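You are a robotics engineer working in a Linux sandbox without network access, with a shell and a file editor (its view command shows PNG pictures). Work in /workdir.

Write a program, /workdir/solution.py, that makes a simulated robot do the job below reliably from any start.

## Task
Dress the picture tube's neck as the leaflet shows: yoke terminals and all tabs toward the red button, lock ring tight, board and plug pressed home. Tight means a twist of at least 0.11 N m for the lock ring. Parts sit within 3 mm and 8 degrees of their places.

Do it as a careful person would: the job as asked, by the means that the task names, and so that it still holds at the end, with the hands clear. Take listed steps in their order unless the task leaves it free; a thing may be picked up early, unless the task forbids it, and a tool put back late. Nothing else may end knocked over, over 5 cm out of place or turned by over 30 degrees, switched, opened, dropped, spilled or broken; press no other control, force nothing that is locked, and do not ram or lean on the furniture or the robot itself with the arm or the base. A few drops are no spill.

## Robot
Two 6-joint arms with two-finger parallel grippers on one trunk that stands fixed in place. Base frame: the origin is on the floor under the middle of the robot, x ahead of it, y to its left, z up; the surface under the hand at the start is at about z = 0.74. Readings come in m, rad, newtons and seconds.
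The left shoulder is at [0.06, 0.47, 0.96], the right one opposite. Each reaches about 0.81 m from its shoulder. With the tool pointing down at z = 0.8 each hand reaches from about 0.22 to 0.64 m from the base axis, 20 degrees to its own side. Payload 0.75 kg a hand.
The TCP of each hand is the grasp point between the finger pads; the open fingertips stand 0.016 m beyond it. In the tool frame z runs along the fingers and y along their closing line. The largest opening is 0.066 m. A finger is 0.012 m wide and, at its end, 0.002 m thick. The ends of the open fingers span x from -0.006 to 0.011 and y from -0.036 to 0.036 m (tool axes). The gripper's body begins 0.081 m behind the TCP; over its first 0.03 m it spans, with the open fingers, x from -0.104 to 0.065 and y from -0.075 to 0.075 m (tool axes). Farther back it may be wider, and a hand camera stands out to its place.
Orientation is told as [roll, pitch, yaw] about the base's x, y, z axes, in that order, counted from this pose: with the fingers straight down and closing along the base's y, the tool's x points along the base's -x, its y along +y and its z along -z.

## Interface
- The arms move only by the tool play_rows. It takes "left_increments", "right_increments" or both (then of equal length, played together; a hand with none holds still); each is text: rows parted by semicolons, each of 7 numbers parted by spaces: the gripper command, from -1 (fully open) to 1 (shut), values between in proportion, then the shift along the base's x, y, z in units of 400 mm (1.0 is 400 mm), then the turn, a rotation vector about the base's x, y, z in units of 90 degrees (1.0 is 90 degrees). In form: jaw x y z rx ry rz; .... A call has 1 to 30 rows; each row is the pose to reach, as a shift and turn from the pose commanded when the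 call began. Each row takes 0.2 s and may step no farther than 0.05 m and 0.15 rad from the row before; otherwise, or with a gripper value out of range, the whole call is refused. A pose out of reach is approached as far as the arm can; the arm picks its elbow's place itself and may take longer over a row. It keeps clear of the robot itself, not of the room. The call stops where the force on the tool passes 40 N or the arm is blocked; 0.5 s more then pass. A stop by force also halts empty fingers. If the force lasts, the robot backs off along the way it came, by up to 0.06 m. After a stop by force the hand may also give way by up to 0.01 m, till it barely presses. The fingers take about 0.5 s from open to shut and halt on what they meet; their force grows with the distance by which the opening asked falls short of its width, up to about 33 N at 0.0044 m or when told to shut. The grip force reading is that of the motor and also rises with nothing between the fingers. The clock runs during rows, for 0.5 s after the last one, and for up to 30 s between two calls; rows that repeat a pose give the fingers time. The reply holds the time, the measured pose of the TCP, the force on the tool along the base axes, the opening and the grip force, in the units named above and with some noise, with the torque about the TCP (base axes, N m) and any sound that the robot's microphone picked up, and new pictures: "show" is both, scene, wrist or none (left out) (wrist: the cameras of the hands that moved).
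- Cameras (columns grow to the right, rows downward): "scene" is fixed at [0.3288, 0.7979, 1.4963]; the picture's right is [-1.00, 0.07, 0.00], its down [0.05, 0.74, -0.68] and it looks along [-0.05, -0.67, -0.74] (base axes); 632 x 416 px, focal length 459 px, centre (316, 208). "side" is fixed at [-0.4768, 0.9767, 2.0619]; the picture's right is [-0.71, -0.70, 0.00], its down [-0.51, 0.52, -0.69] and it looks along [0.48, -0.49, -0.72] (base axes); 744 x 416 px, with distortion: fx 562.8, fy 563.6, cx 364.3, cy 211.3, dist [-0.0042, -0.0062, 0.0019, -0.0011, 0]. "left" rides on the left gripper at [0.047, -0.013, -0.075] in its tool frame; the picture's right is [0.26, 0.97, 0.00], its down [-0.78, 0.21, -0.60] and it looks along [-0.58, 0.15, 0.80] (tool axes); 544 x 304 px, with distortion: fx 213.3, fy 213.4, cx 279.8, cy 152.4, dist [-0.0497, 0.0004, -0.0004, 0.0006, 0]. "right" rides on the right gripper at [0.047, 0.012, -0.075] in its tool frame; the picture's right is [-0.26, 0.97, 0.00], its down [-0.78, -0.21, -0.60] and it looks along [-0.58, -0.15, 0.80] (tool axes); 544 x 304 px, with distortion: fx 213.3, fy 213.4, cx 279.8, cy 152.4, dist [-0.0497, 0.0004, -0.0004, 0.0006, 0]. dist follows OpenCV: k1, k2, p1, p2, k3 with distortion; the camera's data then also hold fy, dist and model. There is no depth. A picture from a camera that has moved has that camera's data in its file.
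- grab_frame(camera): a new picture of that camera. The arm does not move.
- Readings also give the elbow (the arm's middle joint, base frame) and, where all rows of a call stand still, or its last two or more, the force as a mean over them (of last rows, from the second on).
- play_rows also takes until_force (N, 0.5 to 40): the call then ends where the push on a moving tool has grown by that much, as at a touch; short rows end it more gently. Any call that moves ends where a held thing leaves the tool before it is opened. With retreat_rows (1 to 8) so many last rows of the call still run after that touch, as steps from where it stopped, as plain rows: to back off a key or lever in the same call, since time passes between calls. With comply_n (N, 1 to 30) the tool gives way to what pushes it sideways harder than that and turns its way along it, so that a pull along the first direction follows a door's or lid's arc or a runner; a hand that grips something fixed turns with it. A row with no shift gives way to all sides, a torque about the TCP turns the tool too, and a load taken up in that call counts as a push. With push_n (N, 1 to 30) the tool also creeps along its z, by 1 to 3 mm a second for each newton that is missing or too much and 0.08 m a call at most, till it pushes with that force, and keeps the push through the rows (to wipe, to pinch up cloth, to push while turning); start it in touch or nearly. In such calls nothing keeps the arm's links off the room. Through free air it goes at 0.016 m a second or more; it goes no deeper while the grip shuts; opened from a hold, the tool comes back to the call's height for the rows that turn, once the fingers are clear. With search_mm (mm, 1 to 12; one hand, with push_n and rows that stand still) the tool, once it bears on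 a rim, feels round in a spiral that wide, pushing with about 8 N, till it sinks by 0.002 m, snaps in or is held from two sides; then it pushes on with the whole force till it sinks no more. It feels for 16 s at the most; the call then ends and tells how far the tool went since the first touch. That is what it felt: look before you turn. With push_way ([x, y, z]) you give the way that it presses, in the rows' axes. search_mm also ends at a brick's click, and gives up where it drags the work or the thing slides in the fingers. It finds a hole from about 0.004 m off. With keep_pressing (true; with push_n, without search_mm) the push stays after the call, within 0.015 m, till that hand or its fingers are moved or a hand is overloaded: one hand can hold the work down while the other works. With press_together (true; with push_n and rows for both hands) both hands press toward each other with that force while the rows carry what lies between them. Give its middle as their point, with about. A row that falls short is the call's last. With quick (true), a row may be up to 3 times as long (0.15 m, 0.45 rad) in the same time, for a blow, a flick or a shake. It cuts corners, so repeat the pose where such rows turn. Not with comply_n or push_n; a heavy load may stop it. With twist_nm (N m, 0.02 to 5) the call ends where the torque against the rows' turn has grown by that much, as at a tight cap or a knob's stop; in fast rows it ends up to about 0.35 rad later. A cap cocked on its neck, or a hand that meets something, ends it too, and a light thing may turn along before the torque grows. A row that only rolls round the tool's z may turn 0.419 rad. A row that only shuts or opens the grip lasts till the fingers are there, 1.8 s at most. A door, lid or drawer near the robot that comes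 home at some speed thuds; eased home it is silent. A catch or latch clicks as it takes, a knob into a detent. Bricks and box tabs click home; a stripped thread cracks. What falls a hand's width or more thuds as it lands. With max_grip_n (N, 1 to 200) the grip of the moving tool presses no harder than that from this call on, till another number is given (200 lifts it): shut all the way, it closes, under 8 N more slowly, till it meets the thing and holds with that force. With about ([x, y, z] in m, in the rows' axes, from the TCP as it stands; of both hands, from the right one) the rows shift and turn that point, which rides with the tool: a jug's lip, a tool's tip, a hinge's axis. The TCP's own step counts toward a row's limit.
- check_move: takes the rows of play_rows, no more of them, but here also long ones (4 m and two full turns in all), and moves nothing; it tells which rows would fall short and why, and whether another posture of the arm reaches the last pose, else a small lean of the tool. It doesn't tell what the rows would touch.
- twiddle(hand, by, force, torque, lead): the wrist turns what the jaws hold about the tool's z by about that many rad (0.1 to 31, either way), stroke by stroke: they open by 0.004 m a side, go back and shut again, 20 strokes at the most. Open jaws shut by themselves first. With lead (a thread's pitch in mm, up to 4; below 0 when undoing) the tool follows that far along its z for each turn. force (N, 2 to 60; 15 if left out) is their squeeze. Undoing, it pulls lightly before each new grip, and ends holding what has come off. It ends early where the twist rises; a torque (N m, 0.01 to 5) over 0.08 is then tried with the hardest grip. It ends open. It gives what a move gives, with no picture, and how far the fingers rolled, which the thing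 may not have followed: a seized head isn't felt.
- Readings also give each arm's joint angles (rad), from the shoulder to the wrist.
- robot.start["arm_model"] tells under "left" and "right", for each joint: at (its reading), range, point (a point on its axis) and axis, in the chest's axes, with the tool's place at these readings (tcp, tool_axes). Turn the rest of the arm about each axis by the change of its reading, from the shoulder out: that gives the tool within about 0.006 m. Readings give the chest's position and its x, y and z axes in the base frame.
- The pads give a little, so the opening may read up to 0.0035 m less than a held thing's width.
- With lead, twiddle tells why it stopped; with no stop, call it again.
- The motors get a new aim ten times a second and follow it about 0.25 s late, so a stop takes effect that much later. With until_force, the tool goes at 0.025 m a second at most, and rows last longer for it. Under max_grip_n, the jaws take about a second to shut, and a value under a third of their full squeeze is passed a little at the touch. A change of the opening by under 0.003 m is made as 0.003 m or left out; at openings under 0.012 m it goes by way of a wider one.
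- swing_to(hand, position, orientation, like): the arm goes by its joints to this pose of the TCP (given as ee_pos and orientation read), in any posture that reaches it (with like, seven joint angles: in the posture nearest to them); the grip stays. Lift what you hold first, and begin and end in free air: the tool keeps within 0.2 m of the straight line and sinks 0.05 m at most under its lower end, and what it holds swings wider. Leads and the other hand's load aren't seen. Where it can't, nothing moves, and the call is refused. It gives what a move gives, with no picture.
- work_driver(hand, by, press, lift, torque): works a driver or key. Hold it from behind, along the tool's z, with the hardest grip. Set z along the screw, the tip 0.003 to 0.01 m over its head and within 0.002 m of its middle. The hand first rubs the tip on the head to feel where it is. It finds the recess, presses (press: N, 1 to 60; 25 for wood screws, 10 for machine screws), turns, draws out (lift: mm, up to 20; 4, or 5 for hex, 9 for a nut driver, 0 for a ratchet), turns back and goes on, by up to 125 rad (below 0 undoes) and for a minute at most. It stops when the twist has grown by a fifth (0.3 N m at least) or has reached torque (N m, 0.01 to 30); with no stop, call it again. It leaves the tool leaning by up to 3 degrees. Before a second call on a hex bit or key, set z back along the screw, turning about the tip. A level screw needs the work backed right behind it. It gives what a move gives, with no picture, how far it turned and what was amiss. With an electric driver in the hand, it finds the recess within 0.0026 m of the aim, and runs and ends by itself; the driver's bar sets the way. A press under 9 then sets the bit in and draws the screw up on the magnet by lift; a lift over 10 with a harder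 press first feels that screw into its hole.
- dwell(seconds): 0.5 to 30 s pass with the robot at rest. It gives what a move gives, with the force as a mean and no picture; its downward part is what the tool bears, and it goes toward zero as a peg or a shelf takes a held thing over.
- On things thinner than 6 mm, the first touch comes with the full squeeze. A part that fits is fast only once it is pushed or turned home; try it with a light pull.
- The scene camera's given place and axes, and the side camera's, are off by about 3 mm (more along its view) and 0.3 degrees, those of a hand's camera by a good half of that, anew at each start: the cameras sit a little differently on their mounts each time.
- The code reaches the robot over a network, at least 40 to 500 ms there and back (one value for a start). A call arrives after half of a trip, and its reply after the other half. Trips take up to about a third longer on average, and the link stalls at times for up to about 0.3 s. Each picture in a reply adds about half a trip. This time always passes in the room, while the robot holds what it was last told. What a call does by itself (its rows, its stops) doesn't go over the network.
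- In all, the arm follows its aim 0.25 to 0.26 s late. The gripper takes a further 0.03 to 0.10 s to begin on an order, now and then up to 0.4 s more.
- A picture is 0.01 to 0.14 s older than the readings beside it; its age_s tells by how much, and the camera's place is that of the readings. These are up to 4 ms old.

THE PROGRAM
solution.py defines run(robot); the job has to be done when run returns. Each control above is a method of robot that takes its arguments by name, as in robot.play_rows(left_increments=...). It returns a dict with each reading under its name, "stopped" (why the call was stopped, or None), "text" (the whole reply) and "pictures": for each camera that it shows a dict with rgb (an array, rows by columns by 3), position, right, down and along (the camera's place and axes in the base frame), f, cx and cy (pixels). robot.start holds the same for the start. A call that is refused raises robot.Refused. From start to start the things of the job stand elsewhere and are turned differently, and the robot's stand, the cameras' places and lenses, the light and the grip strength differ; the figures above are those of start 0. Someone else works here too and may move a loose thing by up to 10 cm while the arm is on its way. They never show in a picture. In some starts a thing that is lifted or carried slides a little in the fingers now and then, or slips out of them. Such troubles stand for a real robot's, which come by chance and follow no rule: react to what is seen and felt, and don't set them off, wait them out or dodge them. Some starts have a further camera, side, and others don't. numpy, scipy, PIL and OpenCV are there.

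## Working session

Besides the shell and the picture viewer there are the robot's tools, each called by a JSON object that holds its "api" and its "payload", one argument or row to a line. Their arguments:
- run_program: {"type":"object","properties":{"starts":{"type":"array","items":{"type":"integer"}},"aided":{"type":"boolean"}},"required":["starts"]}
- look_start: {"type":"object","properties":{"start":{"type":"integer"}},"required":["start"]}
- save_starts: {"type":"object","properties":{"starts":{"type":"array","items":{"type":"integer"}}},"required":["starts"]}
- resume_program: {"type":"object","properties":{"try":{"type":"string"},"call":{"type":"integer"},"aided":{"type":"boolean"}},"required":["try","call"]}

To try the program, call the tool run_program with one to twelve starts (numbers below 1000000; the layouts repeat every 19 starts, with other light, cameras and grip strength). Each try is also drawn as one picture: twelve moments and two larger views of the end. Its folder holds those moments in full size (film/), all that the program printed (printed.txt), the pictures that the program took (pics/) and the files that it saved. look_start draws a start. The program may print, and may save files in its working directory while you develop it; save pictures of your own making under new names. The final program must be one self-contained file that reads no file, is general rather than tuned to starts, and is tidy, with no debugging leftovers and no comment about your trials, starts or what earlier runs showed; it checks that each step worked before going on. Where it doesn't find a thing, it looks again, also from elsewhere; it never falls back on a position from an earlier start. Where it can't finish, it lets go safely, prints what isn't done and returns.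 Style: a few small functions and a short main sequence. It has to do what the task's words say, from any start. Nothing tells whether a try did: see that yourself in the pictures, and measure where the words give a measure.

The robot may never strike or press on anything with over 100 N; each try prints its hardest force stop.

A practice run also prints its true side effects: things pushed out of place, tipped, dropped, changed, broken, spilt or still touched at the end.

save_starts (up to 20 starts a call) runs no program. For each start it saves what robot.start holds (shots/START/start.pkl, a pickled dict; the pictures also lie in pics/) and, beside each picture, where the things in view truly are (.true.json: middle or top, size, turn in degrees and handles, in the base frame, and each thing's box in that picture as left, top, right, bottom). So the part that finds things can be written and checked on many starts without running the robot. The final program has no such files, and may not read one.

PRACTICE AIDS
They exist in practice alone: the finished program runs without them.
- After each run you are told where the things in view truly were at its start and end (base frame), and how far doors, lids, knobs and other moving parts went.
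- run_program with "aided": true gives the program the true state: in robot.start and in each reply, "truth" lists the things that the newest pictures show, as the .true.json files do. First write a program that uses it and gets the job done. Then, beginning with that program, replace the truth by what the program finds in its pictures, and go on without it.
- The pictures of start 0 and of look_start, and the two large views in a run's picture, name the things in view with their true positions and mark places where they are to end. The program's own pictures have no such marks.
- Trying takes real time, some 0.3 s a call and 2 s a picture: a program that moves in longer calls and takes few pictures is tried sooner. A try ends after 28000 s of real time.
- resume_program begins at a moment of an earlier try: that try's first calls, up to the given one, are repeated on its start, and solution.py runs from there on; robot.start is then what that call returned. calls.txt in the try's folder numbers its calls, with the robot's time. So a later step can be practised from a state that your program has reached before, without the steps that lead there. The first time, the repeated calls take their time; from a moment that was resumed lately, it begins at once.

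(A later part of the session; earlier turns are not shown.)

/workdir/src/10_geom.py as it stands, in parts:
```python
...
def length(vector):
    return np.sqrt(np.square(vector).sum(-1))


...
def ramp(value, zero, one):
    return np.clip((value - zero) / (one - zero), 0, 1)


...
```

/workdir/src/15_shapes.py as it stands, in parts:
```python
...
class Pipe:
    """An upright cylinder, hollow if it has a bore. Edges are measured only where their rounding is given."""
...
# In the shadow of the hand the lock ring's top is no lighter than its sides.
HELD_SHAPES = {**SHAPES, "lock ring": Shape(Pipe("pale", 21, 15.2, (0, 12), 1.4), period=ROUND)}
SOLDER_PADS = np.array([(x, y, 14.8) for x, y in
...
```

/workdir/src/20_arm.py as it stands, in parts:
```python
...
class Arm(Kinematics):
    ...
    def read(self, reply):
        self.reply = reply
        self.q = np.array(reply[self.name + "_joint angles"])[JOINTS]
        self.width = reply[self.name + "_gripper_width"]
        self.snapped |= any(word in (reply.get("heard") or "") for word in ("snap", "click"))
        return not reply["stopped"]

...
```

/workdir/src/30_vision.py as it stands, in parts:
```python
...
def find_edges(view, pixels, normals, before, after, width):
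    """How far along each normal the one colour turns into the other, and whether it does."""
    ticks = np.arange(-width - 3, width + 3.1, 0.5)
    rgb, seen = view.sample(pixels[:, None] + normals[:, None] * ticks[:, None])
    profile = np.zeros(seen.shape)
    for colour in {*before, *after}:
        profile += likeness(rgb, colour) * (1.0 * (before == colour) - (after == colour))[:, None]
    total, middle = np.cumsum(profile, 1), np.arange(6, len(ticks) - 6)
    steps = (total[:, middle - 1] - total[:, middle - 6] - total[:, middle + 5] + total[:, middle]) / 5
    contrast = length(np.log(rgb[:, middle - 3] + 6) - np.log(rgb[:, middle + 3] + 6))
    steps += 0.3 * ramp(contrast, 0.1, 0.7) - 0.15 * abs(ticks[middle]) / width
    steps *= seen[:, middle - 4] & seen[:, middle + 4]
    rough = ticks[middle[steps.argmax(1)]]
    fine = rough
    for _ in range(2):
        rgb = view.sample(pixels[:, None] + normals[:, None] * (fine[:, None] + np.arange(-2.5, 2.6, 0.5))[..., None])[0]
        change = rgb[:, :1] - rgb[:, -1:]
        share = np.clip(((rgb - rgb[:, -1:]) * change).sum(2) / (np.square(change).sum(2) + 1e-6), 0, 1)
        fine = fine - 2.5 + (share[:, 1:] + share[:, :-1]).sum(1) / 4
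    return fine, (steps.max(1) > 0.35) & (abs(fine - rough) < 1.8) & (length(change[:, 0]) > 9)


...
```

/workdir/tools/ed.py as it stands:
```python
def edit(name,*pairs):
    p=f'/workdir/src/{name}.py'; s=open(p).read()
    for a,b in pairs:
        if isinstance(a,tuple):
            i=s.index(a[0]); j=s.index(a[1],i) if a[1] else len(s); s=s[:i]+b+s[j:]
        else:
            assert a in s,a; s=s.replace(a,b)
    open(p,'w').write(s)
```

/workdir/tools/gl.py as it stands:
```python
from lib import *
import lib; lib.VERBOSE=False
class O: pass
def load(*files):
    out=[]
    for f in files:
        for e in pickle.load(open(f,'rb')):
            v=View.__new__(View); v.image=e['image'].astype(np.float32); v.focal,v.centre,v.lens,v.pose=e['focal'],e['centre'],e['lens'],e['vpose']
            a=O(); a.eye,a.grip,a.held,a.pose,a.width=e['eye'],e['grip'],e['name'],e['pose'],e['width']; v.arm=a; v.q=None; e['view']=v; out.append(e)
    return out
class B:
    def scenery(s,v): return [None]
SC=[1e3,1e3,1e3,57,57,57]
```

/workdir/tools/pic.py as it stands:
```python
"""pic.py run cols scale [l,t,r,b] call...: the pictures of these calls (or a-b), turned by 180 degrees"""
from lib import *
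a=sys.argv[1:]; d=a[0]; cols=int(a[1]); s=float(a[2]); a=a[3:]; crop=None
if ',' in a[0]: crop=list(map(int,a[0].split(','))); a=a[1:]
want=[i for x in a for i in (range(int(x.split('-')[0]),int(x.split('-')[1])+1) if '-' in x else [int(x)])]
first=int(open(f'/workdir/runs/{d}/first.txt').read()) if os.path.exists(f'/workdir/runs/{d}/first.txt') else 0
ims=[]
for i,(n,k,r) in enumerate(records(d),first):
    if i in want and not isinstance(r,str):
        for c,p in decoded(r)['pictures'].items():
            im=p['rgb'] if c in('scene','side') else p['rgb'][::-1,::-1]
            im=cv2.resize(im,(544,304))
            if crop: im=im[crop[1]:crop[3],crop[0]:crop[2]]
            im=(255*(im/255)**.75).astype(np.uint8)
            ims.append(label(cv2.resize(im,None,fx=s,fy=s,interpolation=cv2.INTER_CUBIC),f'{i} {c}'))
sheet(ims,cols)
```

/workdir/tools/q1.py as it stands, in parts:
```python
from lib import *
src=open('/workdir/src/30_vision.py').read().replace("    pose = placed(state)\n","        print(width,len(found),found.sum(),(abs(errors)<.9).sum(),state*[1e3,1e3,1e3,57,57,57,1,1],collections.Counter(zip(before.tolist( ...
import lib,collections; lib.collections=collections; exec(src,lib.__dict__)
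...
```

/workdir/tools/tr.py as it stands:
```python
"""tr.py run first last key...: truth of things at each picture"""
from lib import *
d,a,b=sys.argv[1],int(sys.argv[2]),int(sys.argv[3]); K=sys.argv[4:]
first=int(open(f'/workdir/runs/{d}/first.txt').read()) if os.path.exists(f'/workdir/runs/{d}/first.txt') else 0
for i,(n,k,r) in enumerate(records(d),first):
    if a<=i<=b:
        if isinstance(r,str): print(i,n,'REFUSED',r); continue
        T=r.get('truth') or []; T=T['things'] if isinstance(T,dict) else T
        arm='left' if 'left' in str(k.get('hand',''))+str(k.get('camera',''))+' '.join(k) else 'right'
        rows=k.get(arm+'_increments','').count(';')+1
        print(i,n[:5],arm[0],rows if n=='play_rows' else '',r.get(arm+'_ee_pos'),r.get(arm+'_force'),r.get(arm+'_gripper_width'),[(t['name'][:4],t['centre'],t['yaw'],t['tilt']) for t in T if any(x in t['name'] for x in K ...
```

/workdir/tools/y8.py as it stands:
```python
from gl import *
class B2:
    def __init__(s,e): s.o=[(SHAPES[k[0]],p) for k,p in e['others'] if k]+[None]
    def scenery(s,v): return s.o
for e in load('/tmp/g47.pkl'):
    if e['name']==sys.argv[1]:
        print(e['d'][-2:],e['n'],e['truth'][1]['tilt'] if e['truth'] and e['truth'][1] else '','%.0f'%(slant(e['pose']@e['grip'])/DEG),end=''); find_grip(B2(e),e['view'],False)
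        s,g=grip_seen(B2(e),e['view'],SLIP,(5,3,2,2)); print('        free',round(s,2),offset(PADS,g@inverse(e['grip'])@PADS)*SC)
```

```bash
cd /workdir && python3 - <<'EOF'
exec(open('tools/ed.py').read())
edit('15_shapes',('Pipe("pale", 21, 15.2, (0, 12), 1.4)','Pipe("pale", 21.3, 15.3, (0, 12), 1.4)'))
edit('30_vision',(('    steps = (total[:, middle - 1]','    steps *= seen'),'''    first, second = (total[:, middle - 1] - total[:, middle - 6]) / 5, (total[:, middle + 5] - total[:, middle]) / 5
    contrast = length(np.log(rgb[:, middle - 3] + 6) - np.log(rgb[:, middle + 3] + 6))
    grey = np.isin([before, after], ["grey", "pale"]).any(0)[:, None] * np.maximum(first, -second)
    steps = first - second + 0.3 * (1 + grey) * ramp(contrast, 0.1, 0.7) - 0.15 * abs(ticks[middle]) / width
'''))
EOF
cd tools; python3 y8.py "lock ring" | cut -c1-150 | paste - - | cut -c1-170; python3 y8.py "spacer" | cut -c1-150 | paste - - | cut -c1-170
```

```text
t0 559 1 1   grip [0.88 0.88] 2 0.88 [0. 0. 0. 0. 0. 0.] 0.0408	        free 0.88 [ 0.11 -0.02 -1.01 -0.12  0.99  0.2 ]
t5 541 1 1   grip [0.93 0.9 ] 2 0.9 [ 0.  0. -0. -0.  0.  0.] 0.0407	        free 0.93 [ 0.11  0.13 -0.85 -0.17  0.6   0.19]
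t5 547 1 0   grip [0.8  0.79] 2 0.79 [ 0.  0.  0.  0. -0. -0.] 0.0407	        free 0.8 [ 0.01 -0.02  0.85  0.03  0.75 -0.04]
t6 523 0 0   grip [0.97 0.88] 2 0.88 [ 0.  0.  0.  0. -0.  0.] 0.0404	        free 0.97 [ 0.04 -0.05 -1.87  0.37  0.68 -0.37]
t6 531 1 1   grip [0.81 0.5 ] 2 0.81 [ 2.15 -0.22 -1.64  0.46 -0.63 -0.34] 0.0404	        free 0.81 [ 2.15 -0.22 -1.64  0.46 -0.63 -0.34]
12 451 0 0   grip [0.9  0.89] 2 0.89 [ 0. -0. -0.  0.  0.  0.] 0.0409	        free 0.9 [ 0.05  0.1  -0.76 -0.34  1.35  0.35]
12 456 0 0   grip [0.91 0.9 ] 2 0.9 [ 0. -0. -0.  0. -0.  0.] 0.0409	        free 0.91 [ 0.36 -0.01  0.05 -0.23  1.12  0.21]
12 459 0 0   grip [0.84 0.78] 2 0.78 [ 0. -0. -0.  0. -0.  0.] 0.0409	        free 0.84 [ 0.62  0.14 -0.58 -0.06  2.05  0.09]
12 462 0 0   grip [0.97 0.9 ] 2 0.9 [ 0. -0. -0.  0. -0.  0.] 0.0409	        free 0.97 [ 0.21 -0.04  0.61 -0.09  1.23  0.07]
12 464 0 0   grip [0.91 0.91] 2 0.91 [ 0. -0. -0.  0. -0.  0.] 0.0409	        free 0.91 [ 0.31 -0.02  0.2  -0.23  1.2   0.21]
14 601 0 1   grip [0.77 0.82] 2 0.82 [-0.  0.  0. -0.  0. -0.] 0.0406	        free 0.77 [ 0.56  0.    0.44 -0.04 -1.56  0.28]
14 607 1 0   grip [0.94 0.89] 2 0.89 [ 0. -0. -0.  0. -0. -0.] 0.0406	        free 0.94 [ 0.73 -0.    0.09  0.04 -0.89 -0.28]
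14 611 0 0   grip [0.94 0.9 ] 2 0.9 [ 0. -0. -0.  0. -0. -0.] 0.0406	        free 0.94 [ 0.8  -0.01  0.16  0.03 -1.04 -0.17]
14 613 1 0   grip [0.92 0.87] 2 0.87 [ 0. -0. -0.  0. -0. -0.] 0.0406	        free 0.92 [ 0.74  0.01  0.14  0.04 -0.92 -0.27]
14 615 0 0   grip [0.95 0.9 ] 2 0.9 [ 0. -0. -0.  0. -0. -0.] 0.0406	        free 0.95 [ 0.72 -0.05  0.26  0.04 -0.98 -0.28]
14 624 0 0   grip [0.77 0.66] 2 0.66 [ 0. -0. -0.  0. -0. -0.] 0.0406	        free 0.77 [ 0.85  0.23  0.05 -0.42  2.48  2.9 ]
14 627 0 0   grip [0.86 0.81] 2 0.81 [ 0. -0. -0.  0. -0. -0.] 0.0406	        free 0.86 [ 0.35 -0.07  0.51 -0.04  0.63  0.28]
t0 305 2 0   grip [0.86 0.59] 2 0.86 [-0.82 -0.   -0.45  1.91 -0.07 -1.67] 0.0396	        free 0.86 [-0.82 -0.   -0.45  1.91 -0.07 -1.67]
t0 310 1 0   grip [0.77 0.76] 2 0.76 [ 0.  0.  0. -0.  0.  0.] 0.0396	        free 0.77 [-0.3   0.06  0.69  0.18  0.29 -0.14]
t0 312 1 0   grip [0.81 0.76] 2 0.76 [ 0.  0.  0. -0.  0.  0.] 0.0396	        free 0.81 [-0.21  0.07  0.4   0.49  0.49 -0.42]
t0 316 1 1   grip [0.65 0.62 0.64 0.7  0.24 0.39] 12 0.62 [ 0.  0.  0. -0.  0.  0.] 0.0396	        free 0.65 [-0.22  0.12  0.8   0.01 -0.89  0.  ]
t0 321 1 0   grip [0.65 0.59 0.64 0.53 0.19 0.34] 36 0.59 [ 0.  0.  0. -0.  0.  0.] 0.0396	        free 0.65 [-0.38  0.14  0.87  0.37 -1.37 -0.28]
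t0 324 1 0   grip [0.69 0.5  0.62 0.65 0.16 0.19] 11 0.69 [ 0.66 -0.58 -0.21  0.17  0.48 -0.25] 0.0396	        free 0.69 [ 0.66 -0.58 -0.21  0.17  0.48 -0.25]
t0 414 0 0   grip [0.85 0.49] 2 0.85 [-0.9   0.21  0.76  0.04  0.4   0.09] 0.0396	        free 0.85 [-0.9   0.21  0.76  0.04  0.4   0.09]
t0 419 1 0   grip [0.78 0.76] 2 0.76 [ 0.  0. -0. -0. -0. -0.] 0.0396	        free 0.78 [ 0.06 -0.03  0.05 -0.04  0.16  0.04]
t0 422 1 0   grip [0.75 0.73] 2 0.73 [ 0.  0. -0. -0. -0. -0.] 0.0396	        free 0.75 [ 0.03 -0.04  0.06 -0.16 -0.01  0.15]
t0 424 1 0   grip [0.69 0.68 0.67 0.71] 4 0.68 [ 0.  0. -0. -0. -0. -0.] 0.0396	        free 0.69 [ 0.16 -0.22  0.51 -0.42  0.76  0.42]
t0 427 1 0   grip [0.72 0.71] 2 0.71 [ 0.  0. -0. -0. -0. -0.] 0.0396	        free 0.72 [-0.05  0.11  0.65  0.9  -1.42 -0.78]
t5 232 1 0   grip [0.94 0.82] 2 0.94 [-0.28  0.27 -0.65 -0.48  0.24  0.53] 0.0398	        free 0.94 [-0.28  0.27 -0.65 -0.48  0.24  0.53]
t5 237 1 0   grip [0.69 0.58 0.69 0.68 0.19 0.36] 11 0.74 [ 0.11 -0.16  0.55 -0.13 -0.24  0.07] 0.0398	        free 0.69 [ 0.2  -0.18  0.21  0.05  0.1  -0.09]
t5 242 1 1   grip [0.82 0.8 ] 2 0.8 [ 0.  0.  0. -0. -0. -0.] 0.0398	        free 0.82 [ 0.18  0.2   0.11  0.19 -0.24 -0.11]
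t5 245 1 1   grip [0.67 0.75] 2 0.75 [ 0.  0.  0. -0. -0. -0.] 0.0398	        free 0.67 [ 0.09  0.29  0.28 -0.03  1.99  0.13]
t5 340 2 0   grip [0.83 0.79] 2 0.79 [ 0. -0.  0.  0.  0.  0.] 0.0398	        free 0.83 [-0.43  0.17  0.64 -1.29 -0.81  1.21]
t5 345 1 1   grip [0.78 0.78] 2 0.78 [ 0. -0.  0.  0.  0.  0.] 0.0398	        free 0.78 [ 0.12  0.03 -0.19  0.1   0.38 -0.08]
t5 353 0 1   grip [0.64 0.45 0.7 ] 3 0.7 [ 0.53 -0.58 -1.24 -0.89  6.23  0.99] 0.0398	        free 0.64 [ 0.44 -0.47 -1.21 -0.85  6.38  0.76]
t5 356 1 0   grip [0.64 0.62 0.64 0.61 0.26 0.15] 36 0.62 [ 0. -0.  0.  0.  0.  0.] 0.0398	        free 0.64 [ 0.76 -0.25 -1.27  0.02  4.45 -0.16]
t6 260 4 0   grip [0.86 0.58] 2 0.86 [ 0.1   0.7  -1.53 -2.69  0.1   2.16] 0.0396	        free 0.86 [ 0.1   0.7  -1.53 -2.69  0.1   2.16]
t6 265 1 1   grip [0.66 0.68 0.66 0.67 0.35 0.44] 36 0.68 [-0.  0. -0. -0.  0.  0.] 0.0396	        free 0.66 [-0.24 -0.23  0.84 -0.17 -0.4   0.16]
t6 269 2 0   grip [0.8  0.71] 2 0.71 [-0.  0. -0. -0.  0.  0.] 0.0396	        free 0.8 [ 0.03 -0.01  0.49 -0.23 -0.86  0.2 ]
t6 271 1 0   grip [0.79 0.72] 2 0.72 [-0.  0. -0. -0.  0.  0.] 0.0396	        free 0.79 [-0.12  0.01  0.85 -0.18 -1.4   0.17]
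t6 274 1 0   grip [0.9  0.65] 2 0.9 [-0.15  0.01  1.31 -1.16 -3.61  0.83] 0.0396	        free 0.9 [-0.15  0.01  1.31 -1.16 -3.61  0.83]
t6 391 2 0   grip [0.86 0.77] 2 0.77 [ 0. -0.  0.  0. -0. -0.] 0.0396	        free 0.86 [ 0.33  0.08 -1.08  1.86  0.57 -1.68]
t6 395 1 1   grip [0.71 0.69] 2 0.69 [ 0.  0.  0.  0.  0. -0.] 0.0396	        free 0.71 [ 0.    0.05  0.47 -0.28  0.4   0.31]
t6 397 0 0   grip [0.63 0.6  0.67 0.69 0.77] 5 0.77 [ 0.33 -0.14  0.57  0.06 -1.27 -0.14] 0.0396	        free 0.63 [ 0.12  0.06 -0.01 -0.28  1.99  0.35]
t6 399 0 0   grip [0.51 0.51 0.58 0.62 0.33 0.33] 36 0.51 [ 0.  0.  0.  0.  0. -0.] 0.0396	        free 0.51 [ 0.02 -0.06  0.27 -1.03  1.92  1.04]
t6 402 0 0   grip [0.79 0.76] 2 0.76 [ 0.  0.  0.  0.  0. -0.] 0.0396	        free 0.79 [ 0.26 -0.06  0.12 -0.88  1.39  0.88]
12 228 3 0   grip [0.85 0.65] 2 0.85 [-0.17 -0.   -1.05  2.54  0.25 -2.28] 0.0398	        free 0.85 [-0.17 -0.   -1.05  2.54  0.25 -2.28]
12 232 1 0   grip [0.76 0.75] 2 0.75 [ 0.  0.  0.  0.  0. -0.] 0.0398	        free 0.76 [-0.41 -0.07  0.97  0.21 -0.6  -0.22]
12 235 1 0   grip [0.66 0.6  0.63 0.64 0.37 0.39] 36 0.6 [ 0.  0.  0.  0.  0. -0.] 0.0398	        free 0.66 [-0.3  -0.35  0.96 -0.51 -1.38  0.27]
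12 237 1 0   grip [0.78 0.79] 2 0.79 [ 0.  0.  0.  0.  0. -0.] 0.0398	        free 0.78 [-0.39 -0.07  1.02  0.   -0.74 -0.04]
12 240 1 0   grip [0.75 0.74] 2 0.74 [ 0.  0.  0.  0.  0. -0.] 0.0398	        free 0.75 [ 0.28 -0.14 -0.16  0.42  1.12 -0.43]
12 354 1 0   grip [0.55 0.38 0.36 0.61 0.14 0.36] 36 0.59 [-0.24  0.14  1.01  0.57  0.97 -1.56] 0.0398	        free 0.55 [-0.09  0.28  0.27  0.52  1.09 -1.37]
12 359 1 0   grip [0.79 0.72] 2 0.72 [ 0. -0.  0.  0.  0. -0.] 0.0398	        free 0.79 [ 0.76 -0.15 -0.04  0.13  0.53 -0.44]
12 363 0 0   grip [0.84 0.44] 2 0.84 [ 0.41 -0.16  0.76  0.1  -0.28 -0.35] 0.0398	        free 0.84 [ 0.41 -0.16  0.76  0.1  -0.28 -0.35]
12 366 1 0   grip [0.85 0.35] 2 0.85 [ 0.91 -0.31  0.44 -0.09 -1.73  0.13] 0.0398	        free 0.85 [ 0.91 -0.31  0.44 -0.09 -1.73  0.13]
14 459 0 0   grip [0.63 0.27 0.62 0.64 0.09 0.39] 36 0.63 [-0.84  0.18 -1.01  0.38  0.94 -0.31] 0.0396	        free 0.63 [-0.84  0.18 -1.01  0.38  0.94 -0.31]
14 463 1 0   grip [0.71 0.76] 2 0.76 [ 0.  0. -0.  0. -0.  0.] 0.0396	        free 0.71 [-0.42 -0.14  0.23 -0.25  0.36  0.29]
14 466 1 1   grip [0.7  0.66 0.7  0.68 0.29 0.5 ] 9 0.66 [ 0.  0. -0.  0. -0.  0.] 0.0396	        free 0.7 [-0.7  -0.1   0.51 -0.39  0.14  0.41]
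14 468 1 1   grip [0.86 0.73] 2 0.86 [ 0.24 -0.24 -0.23 -0.01  1.34  0.07] 0.0396	        free 0.86 [ 0.24 -0.24 -0.23 -0.01  1.34  0.07]
14 471 1 0   grip [0.63 0.58 0.59 0.66 0.27 0.5 ] 8 0.58 [ 0.  0. -0.  0. -0.  0.] 0.0396	        free 0.63 [ 0.05 -0.11 -0.25  0.57  1.44 -0.56]
```

```bash
cd /workdir && sed -n '/checkpoint .* lock ring/,$p' runs/047_start0/log.txt | grep -v "^   \(mark\|stroke\|tabs\)" | cut -c1-190
```

```text
== checkpoint 539 lock ring cpu 298
lock ring left cost 0.02 lean 16 True [ 0.97  1.    0.97 -0.29  1.04  1.05] cpu 298 1194.0
   width 0.0408 0.041 32.7 [ 0.54  0.29 -0.33  0.05  0.05  0.04]
   grip [0.37 0.39 0.38 0.35 0.46 0.2 ] 35 0.44 [ 0.45 -0.12 -1.69  0.03  1.12 -0.14] 0.0408
Setback: the lock ring is not seen in the fingers.
   grip [0.71 0.71] 2 0.71 [0. 0. 0. 0. 0. 0.] 0.0408
   miss [ 0.64  1.34  0.03 -0.19  0.31  0.1 ] shift [0.36 0.27 0.18]
   miss [ 1.34 -0.37  0.19 -0.18 -0.33 -0.04] shift [0.1  0.16 0.17]
   miss [-0.33  0.83  0.12  0.14  0.09  0.03] shift [0.04 0.05 0.1 ]
   entered [-0.64 -0.05 -6.67  0.08 -0.57 -0.62] share 0.43 tipped 0.9 [-2.8, 2.1, -3.1]
   down [ 0.19  0.22  0.92  0.1  -0.01  0.19] -3.3 [-3.9, 2.8, -2.8]
   seated [ 0.5  -0.04  0.77] tilt 0.3 spin 0.0 [0.76 0.73]
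  [683] STOP play_rows stopped in row 16 (left hand): the torque grew by the amount asked; the commanded pose is now the measured one
   tight 1.1102230246251565e-13 [ 2.11 -1.07 -0.17  1.4   0.1   3.24  2.46] [17, 2, 2, 2, 0, 0, 1, 0, 0, 2, 0, 0]
== checkpoint 730 board cpu 310
   pads [np.float64(1.55), np.float64(-0.44)]
   examined board [509.11 -35.04 748.61] slant 0 [np.float64(0.68), np.float64(0.85), np.float64(0.76)]
board left cost 1.33 lean 48 True [ 1.05  1.17  0.76 -0.94  0.95  1.47] cpu 329 1579.8
   width 0.0192 0.02 32.9 [ 0.29  0.32  0.63 -0.05 -0.11  0.67]
   grip [0.54 0.19 0.24 0.19 0.14 0.56] 35 0.53 [ 1.08 -0.26 -2.23  0.04 -2.28  0.43] 0.0192
   grip [0.67 0.63 0.25 0.16 0.19 0.12] 36 0.63 [ 0.  0.  0. -0. -0.  0.] 0.0192
   miss [ 0.16  0.57 -0.65 -0.2  -0.13  0.06] shift [-0. -0. -0.]
   miss [ 1.74  1.37  0.38  0.07  0.01 -0.15] shift [ 0.91  0.91 -0.36]
   miss [-1.2  -1.68  0.2  -0.15  0.11  0.07] shift [-0. -0. -0.]
   miss [ 0.93 -0.48  0.15 -0.26 -0.18 -0.17] shift [-0. -0. -0.]
   entered [ 0.99  0.26 -6.   -0.03 -0.25 -0.35] share 0.57 tipped 0.3 [-0.5, -0.8, -0.6]
   down [ 0.95 -0.3   0.3   0.1  -0.05 -0.03] -15.6 [-2.1, 0.1, -1.6]
   press 8 [-3.1, -0.6, 10.2] [-0.32 -0.93 -0.64] False
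   press 12 [-5.6, 4.5, 11.8] [-0.32 -0.93 -1.1 ] False
   press 16 [-5.4, 2.6, 15.2] [-0.39 -1.21 -0.84] False
  [793] text: heard: snap
   press 20 [-3.3, 1.7, 17.7] [-0.25 -0.99 -1.81] True
== checkpoint 799 plug cpu 336
   direct inf ferry inf 48 351.300693778
Setback: no way is found to bring the plug to the neck.
   examined plug [ 378.62 -152.57  753.89] slant 89 [np.float64(0.71), np.float64(0.84), np.float64(0.95)]
   direct inf ferry inf 48 374.730253073
Setback: no way is found to bring the plug to the neck.
   examined plug [ 378.58 -152.56  753.24] slant 87 [np.float64(0.69), np.float64(0.99), np.float64(0.94)]
   direct inf ferry inf 48 402.177477766
Setback: no way is found to bring the plug to the neck.
   examined plug [ 378.74 -152.58  753.91] slant 89 [np.float64(0.75), np.float64(0.84), np.float64(0.95)]
   direct inf ferry 3.716172671750006 48 435.265368344
plug right cost 3.72 lean 75 True [ 0.76  0.84  1.25  0.05  1.34 -0.04] cpu 435 1818.7
   width 0.0187 0.02 33.1 [ 0.54  0.27 -1.28 -0.06  0.15 -0.18]
   grip [0.75] 1 0.75 [-0.7  -0.25  1.32  0.71  1.95  0.55] 0.0187
   examined plug [378.3  -54.09 753.12] slant 87 [np.float64(0.93), np.float64(0.66), np.float64(0.85)]
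   examined plug [378.16 -54.11 753.02] slant 90 [np.float64(0.92), np.float64(0.86), np.float64(0.97)]
plug left cost 0.51 lean 53 False [ 1.24  1.01  1.06 -0.78  0.96  1.63] cpu 465 1729.1
   lost plug 1.6255123747026117e-16
   found plug 0.45 [415.49 -39.82 754.  ] -179.99470841034872
Setback: the plug is not where it was.
   lost plug 0.032284252393551816
   found plug 0.58 [443.53 -25.63 754.  ] -160.02566093598062
plug left cost 0.70 lean 60 True [ 1.11  1.13  0.8  -0.62  1.13 -1.56] cpu 470 1955.0
   width 0.019 0.02 33.1 [ 0.17  0.81 -1.26 -0.14 -0.03  0.33]
   grip [0.78] 1 0.78 [-1.58  0.2   0.92  0.11 -2.01  0.91] 0.0187
REFUSED swing_to it found no way there; nothing moved
   grip [0.79 0.72] 2 0.72 [-0. -0.  0.  0. -0.  0.] 0.0187
   miss [-0.82  0.06 -0.12 -0.29  0.28  0.03] shift [ 0.09 -0.01 -0.12]
   miss [-0.22  0.95 -0.04  0.14  0.17  0.21] shift [-0.19 -0.24 -0.16]
   miss [-0.08  0.9   0.06  0.13  0.16  0.2 ] shift [-0.23 -0.2  -0.15]
   entered [-0.35 -1.77 -1.24 -0.41 -0.15 -0.29] share 0.65 tipped 0.4 [0.9, -1.8, 0.4]
   grip [0.82 0.81] 2 0.81 [-0. -0.  0.  0. -0.  0.] 0.0187
   miss [-0.23  0.15  0.95  0.2  -0.14 -0.27] shift [-0.11 -0.15 -0.12]
   entered [-0.34 -1.08 -1.25 -0.39 -0.09 -0.21] share 0.65 tipped 0.3 [0.3, 0.7, 1.2]
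   grip [0.75 0.69] 2 0.69 [-0. -0.  0.  0. -0.  0.] 0.0187
   miss [ 1.85 -0.52 -0.15  0.36  0.04 -0.18] shift [-2.47  0.57  0.27]
   miss [ 0.03 -1.24  0.52 -0.07 -0.15 -0.  ] shift [-2.33  0.69  0.32]
   miss [ 0.23  0.78  0.74 -0.22 -0.   -0.14] shift [-2.55  0.68  0.32]
   entered [-1.39  1.06 -1.46  0.14 -0.21 -0.16] share 0.83 tipped 0.4 [-1.5, 3.8, 1.0]
   grip [0.72 0.72] 2 0.72 [-0. -0.  0.  0. -0.  0.] 0.0187
   miss [ 2.57 -0.42  0.4   0.11  0.12 -0.17] shift [-2.24  0.62  0.3 ]
   miss [-1.92  0.81  0.14 -0.15 -0.09  0.18] shift [-0.26 -0.17 -0.11]
   miss [ 3.06 -0.31 -0.76  0.12  0.08 -0.29] shift [-2.68  0.61  0.25]
   miss [-2.25  1.28  0.29  0.12  0.09 -0.06] shift [-0.17 -0.1  -0.13]
   entered [ 0.12  0.06 -1.28 -0.33 -0.06 -0.09] share 0.69 tipped 0.5 [-1.0, 4.8, 1.1]
   grip [0.71 0.72] 2 0.72 [-0. -0.  0.  0. -0.  0.] 0.0187
   examined plug [418.33 -15.17 753.43] slant 88 [np.float64(0.96), np.float64(0.88), np.float64(0.95)]
Setback: the plug does not go on.
   examined plug [418.46 -15.22 753.37] slant 87 [np.float64(0.95), np.float64(0.81), np.float64(0.88)]
plug left cost 0.49 lean 53 False [ 1.12  0.92  1.24 -0.77  0.8   1.59] cpu 516 2173.6
   width 0.0187 0.02 33.4 [-0.67 -1.46 -1.58  0.05 -0.23 -0.02]
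   grip [1.] 1 1.0 [-0.87  0.   -0.27  0.05  2.06 -0.31] 0.0187
REFUSED swing_to it found no way there; nothing moved
   grip [0.91 1.  ] 2 1.0 [-0.  0.  0. -0. -0. -0.] 0.0187
   miss [ 0.07  0.87  0.41 -0.15  0.03  0.03] shift [ 0.11 -0.59  0.04]
   miss [-0.58  1.61 -0.01  0.36 -0.08 -0.16] shift [ 0.13 -0.43  0.05]
   miss [ 0.39  0.51  0.27  0.26 -0.13 -0.07] shift [ 0.13 -0.58  0.09]
   entered [-0.26 -0.37 -1.97  0.38  5.81 -0.26] share 0.96 tipped 6.2 [-1.2, 2.7, 0.0]
   press 8 [0.6, -0.2, 9.4] [-0.17  0.11 -0.31] False
   press 12 [-4.2, 3.6, 13.2] [ 0.04  0.65 -2.69] False
  [1039] text: heard: snap
   press 16 [-0.7, 0.3, 11.9] [-0.15  0.27 -6.31] True
The neck is dressed.
end cpu 522 clock 2339 calls 1048 wall 2104
```

```bash
cd /workdir && grep -H "plug\|board" runs/04[4-7]_*/bias.txt | cut -c6-; grep -H -A6 "^plug \|^board " runs/04[4-7]_*/log.txt | grep "width\|grip" | cut -c6-
```

```text
044_start4/bias.txt:755 board left -0.37 2.24 -0.13 1 2.6 9
044_start4/bias.txt:757 board left -1.17 1.93 0.04 2 0.3 6
044_start4/bias.txt:760 board left -0.60 2.03 0.05 2 0.2 6
044_start4/bias.txt:763 board left -1.20 1.34 -0.69 2 0.2 6
044_start4/bias.txt:845 plug left 1.16 0.08 -1.71 1 0.1 52
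044_start4/bias.txt:851 plug left 1.47 -0.14 -0.54 1 0.3 53
044_start4/bias.txt:854 plug left 0.46 0.05 -1.71 5 0.5 53
044_start4/bias.txt:859 plug left 0.97 -0.32 -1.09 5 0.2 52
044_start4/bias.txt:862 plug left 1.30 0.04 -0.75 6 0.6 53
044_start4/bias.txt:867 plug left 0.73 0.10 -1.08 7 0.1 52
044_start4/bias.txt:873 plug left 0.70 0.10 -1.48 7 0.4 53
044_start4/bias.txt:876 plug left 1.04 0.18 -0.91 6 0.4 53
044_start4/bias.txt:882 plug left 1.43 -0.59 -0.84 6 0.2 52
044_start4/bias.txt:885 plug left 0.90 -0.57 -1.94 7 0.6 53
046_start4/bias.txt:851 plug left 0.96 0.11 -1.64 2 0.3 52
046_start4/bias.txt:858 plug left 1.51 -0.22 -1.42 2 0.6 52
046_start4/bias.txt:861 plug left 1.15 0.13 -1.30 3 0.3 53
047_start0/bias.txt:772 board left -2.80 -0.52 -0.15 2 0.3 46
047_start0/bias.txt:775 board left -3.40 -1.27 0.37 2 0.4 46
047_start0/bias.txt:780 board left -2.48 -0.26 0.20 2 0.5 46
047_start0/bias.txt:785 board left -2.56 0.51 0.15 2 0.3 46
047_start0/bias.txt:788 board left -2.62 -0.31 0.02 2 0.3 46
047_start0/bias.txt:909 plug left 2.84 0.24 -0.97 3 0.4 58
047_start0/bias.txt:912 plug left 3.44 0.08 -1.04 3 0.1 58
047_start0/bias.txt:913 plug left 2.58 0.04 -0.95 3 0.0 58
047_start0/bias.txt:916 plug left 3.24 0.31 -0.98 2 0.8 59
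047_start0/bias.txt:921 plug left 3.40 0.30 -1.05 2 0.4 58
047_start0/bias.txt:924 plug left 3.28 -0.03 -0.98 2 0.7 59
047_start0/bias.txt:930 plug left 5.50 -0.40 -1.15 3 0.3 58
047_start0/bias.txt:936 plug left 5.66 -0.09 -1.48 2 0.4 58
047_start0/bias.txt:938 plug left 5.88 -0.05 -1.26 3 0.4 58
047_start0/bias.txt:941 plug left 3.18 0.09 -1.09 2 0.6 58
047_start0/bias.txt:946 plug left 5.22 -0.29 -1.59 3 0.1 58
047_start0/bias.txt:950 plug left 2.72 -0.02 -0.87 3 0.4 58
047_start0/bias.txt:953 plug left 5.71 -0.17 -1.75 3 0.1 58
047_start0/bias.txt:958 plug left 3.41 0.44 -0.72 3 0.1 58
047_start0/bias.txt:961 plug left 2.72 0.13 -0.90 2 0.7 59
047_start0/bias.txt:1025 plug left 0.33 -0.55 -0.40 3 0.2 50
047_start0/bias.txt:1031 plug left 1.00 -0.26 -1.01 2 0.6 50
047_start0/bias.txt:1033 plug left 1.02 -0.16 -0.73 2 0.6 50
047_start0/bias.txt:1036 plug left 0.98 -0.25 -1.06 2 0.5 51
047_start14/bias.txt:818 board left -0.32 0.43 2.23 2 0.5 14
047_start14/bias.txt:822 board left 0.45 0.78 2.24 1 0.1 15
047_start14/bias.txt:826 board left -0.19 0.42 2.39 1 0.2 15
047_start14/bias.txt:828 board left 0.43 -0.09 2.72 1 0.0 15
047_start14/bias.txt:831 board left 0.03 0.30 2.90 0 0.1 15
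047_start14/bias.txt:913 plug left -0.66 -0.40 -0.78 1 0.1 52
047_start14/bias.txt:917 plug left 0.09 -0.83 -0.92 1 0.4 51
047_start14/bias.txt:919 plug left -0.03 -0.21 -0.92 1 0.2 52
047_start14/bias.txt:922 plug left -0.21 1.00 -1.07 0 0.5 52
044_start4/log.txt-   width 0.0115 0.012 29.0 [ 0.44 -0.75 -0.29  0.09 -0.01  0.24]
044_start4/log.txt-   grip [0.4  0.78] [ 0.9   0.2   1.35  1.04 -0.67  0.13] 0.0115
044_start4/log.txt-   grip [0.61 0.84] [-1.99 -0.23  0.31 -0.18  2.48  0.08] 0.0115
044_start4/log.txt-   width 0.0189 0.02 28.9 [-0.76  0.6  -0.38 -0.25 -0.02  0.07]
044_start4/log.txt-   grip [1. 1.] [ 0.34 -0.02 -0.26 -0.02 -1.84  0.27] 0.0189
044_start4/log.txt-   width 0.0189 0.02 29.3 [ 0.32  0.38 -0.55  0.06 -0.03  0.29]
044_start4/log.txt-   grip [0.96 1.  ] [ 0.15  0.    0.03 -0.   -0.13 -0.11] 0.0189
044_start4/log.txt-   grip [0.94 0.72] [-0. -0. -0. -0.  0. -0.] 0.0189
044_start4/log.txt-   width 0.0189 0.02 28.8 [ 0.22  0.18 -0.24 -0.19  0.08 -0.08]
044_start4/log.txt-   grip [0.4 1. ] [ 0.96 -0.01  0.31 -0.04 -0.46  0.  ] 0.0189
047_start0/log.txt-   width 0.0192 0.02 32.9 [ 0.29  0.32  0.63 -0.05 -0.11  0.67]
047_start0/log.txt-   grip [0.54 0.19 0.24 0.19 0.14 0.56] 35 0.53 [ 1.08 -0.26 -2.23  0.04 -2.28  0.43] 0.0192
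047_start0/log.txt-   grip [0.67 0.63 0.25 0.16 0.19 0.12] 36 0.63 [ 0.  0.  0. -0. -0.  0.] 0.0192
047_start0/log.txt-   width 0.0187 0.02 33.1 [ 0.54  0.27 -1.28 -0.06  0.15 -0.18]
047_start0/log.txt-   grip [0.75] 1 0.75 [-0.7  -0.25  1.32  0.71  1.95  0.55] 0.0187
047_start0/log.txt-   width 0.019 0.02 33.1 [ 0.17  0.81 -1.26 -0.14 -0.03  0.33]
047_start0/log.txt-   grip [0.78] 1 0.78 [-1.58  0.2   0.92  0.11 -2.01  0.91] 0.0187
047_start0/log.txt-   grip [0.79 0.72] 2 0.72 [-0. -0.  0.  0. -0.  0.] 0.0187
047_start0/log.txt-   width 0.0187 0.02 33.4 [-0.67 -1.46 -1.58  0.05 -0.23 -0.02]
047_start0/log.txt-   grip [1.] 1 1.0 [-0.87  0.   -0.27  0.05  2.06 -0.31] 0.0187
047_start0/log.txt-   grip [0.91 1.  ] 2 1.0 [-0.  0.  0. -0. -0. -0.] 0.0187
047_start14/log.txt-   width 0.0191 0.02 32.7 [-1.1  -1.05 -2.29  0.25  0.14  0.08]
047_start14/log.txt-   grip [0.66 0.67 0.65 0.26 0.35 0.3 ] 35 0.69 [ 0.65  0.05 -1.77  0.23 -0.98  0.12] 0.0191
047_start14/log.txt-   grip [0.69 0.7  0.7 ] 3 0.7 [-0. -0.  0.  0. -0. -0.] 0.0191
047_start14/log.txt-   width 0.0188 0.02 33.2 [-0.26  4.26 -0.62 -0.88  0.17 -0.07]
047_start14/log.txt-   grip [1.] 1 1.0 [-2.21 -0.01 -1.26 -0.13 -2.44  1.56] 0.0188
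047_start14/log.txt-   width 0.0188 0.02 32.6 [ 0.11  0.19  0.15  0.06 -0.02  0.06]
047_start14/log.txt-   grip [1.] 1 1.0 [-0.57 -0.   -0.19  0.01  0.58  0.25] 0.0188
047_start14/log.txt-   grip [0.77 0.86] 2 0.86 [ 0.  0.  0. -0. -0. -0.] 0.0188
```

```bash
cd /workdir/tools && python3 tr.py 047_start0 895 965 plug "neck board" | grep grab | cut -c1-200; python3 pic.py 047_start0 4 2 150,90,350,270 893 900 904 910 922 926 1024 1032
```

```text
900 grab_ l  None None None [('neck', [0.425, 0.15, 0.935], -91.0, 0), ('spar', [0.421, -0.024, 0.793], -74.0, 90)]  
909 grab_ l  None None None [('neck', [0.425, 0.15, 0.935], -91.0, 0), ('spar', [0.421, 0.15, 0.965], 90.0, 3)]  
912 grab_ l  None None None [('neck', [0.425, 0.15, 0.935], -91.0, 0), ('spar', [0.421, 0.151, 0.962], 90.0, 3)]  
913 grab_ l  None None None [('neck', [0.425, 0.15, 0.935], -91.0, 0), ('spar', [0.422, 0.151, 0.962], 90.0, 3)]  
916 grab_ l  None None None [('neck', [0.425, 0.15, 0.935], -91.0, 0), ('spar', [0.421, 0.148, 0.959], 90.0, 2)]  
918 grab_ l  None None None [('neck', [0.425, 0.15, 0.935], -91.0, 0), ('spar', [0.421, 0.148, 0.971], 90.0, 2)]  
921 grab_ l  None None None [('neck', [0.425, 0.15, 0.935], -91.0, 0), ('spar', [0.421, 0.15, 0.963], 90.0, 2)]  
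924 grab_ l  None None None [('neck', [0.425, 0.15, 0.935], -91.0, 0), ('spar', [0.421, 0.149, 0.959], 90.0, 2)]  
926 grab_ l  None None None [('neck', [0.425, 0.15, 0.935], -91.0, 0), ('spar', [0.421, 0.148, 0.97], 90.0, 3)]  
930 grab_ l  None None None [('neck', [0.425, 0.15, 0.935], -91.0, 0), ('spar', [0.421, 0.15, 0.962], 90.0, 3)]  
936 grab_ l  None None None [('neck', [0.425, 0.15, 0.935], -91.0, 0), ('spar', [0.419, 0.149, 0.963], 90.0, 2)]  
938 grab_ l  None None None [('neck', [0.425, 0.15, 0.935], -91.0, 0), ('spar', [0.419, 0.151, 0.963], 90.0, 3)]  
941 grab_ l  None None None [('neck', [0.425, 0.15, 0.935], -91.0, 0), ('spar', [0.42, 0.151, 0.959], 90.0, 2)]  
943 grab_ l  None None None [('neck', [0.425, 0.15, 0.935], -91.0, 0), ('spar', [0.42, 0.15, 0.968], 90.0, 2)]  
946 grab_ l  None None None [('neck', [0.425, 0.15, 0.935], -91.0, 0), ('spar', [0.422, 0.15, 0.963], 90.0, 3)]  
950 grab_ l  None None None [('neck', [0.425, 0.15, 0.935], -91.0, 0), ('spar', [0.42, 0.151, 0.962], 90.0, 3)]  
953 grab_ l  None None None [('neck', [0.425, 0.15, 0.935], -91.0, 0), ('spar', [0.422, 0.15, 0.962], 90.0, 3)]  
958 grab_ l  None None None [('neck', [0.425, 0.15, 0.935], -91.0, 0), ('spar', [0.419, 0.151, 0.962], 90.0, 3)]  
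961 grab_ l  None None None [('neck', [0.425, 0.15, 0.935], -91.0, 0), ('spar', [0.422, 0.15, 0.959], 90.0, 2)]  
963 grab_ l  None None None [('neck', [0.425, 0.15, 0.935], -91.0, 0), ('spar', [0.422, 0.148, 0.97], 90.0, 2)]  
```

View /workdir/v/a.png

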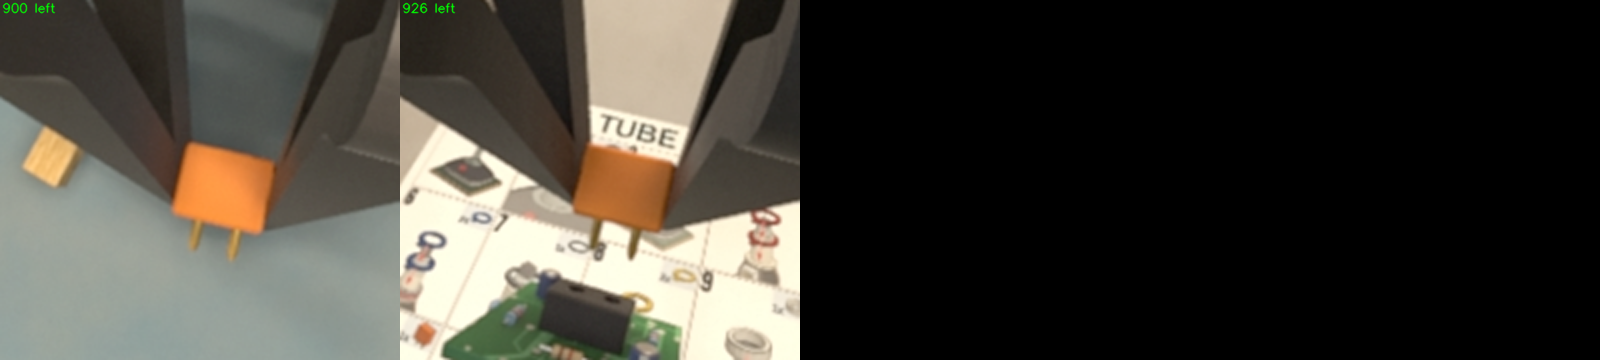

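```bash
cd /workdir/tools && python3 pic.py 047_start0 3 1 775 788 900 913 916 1033 && cp ../v/a.png ../v/b.png
```

```text
(no output)
```

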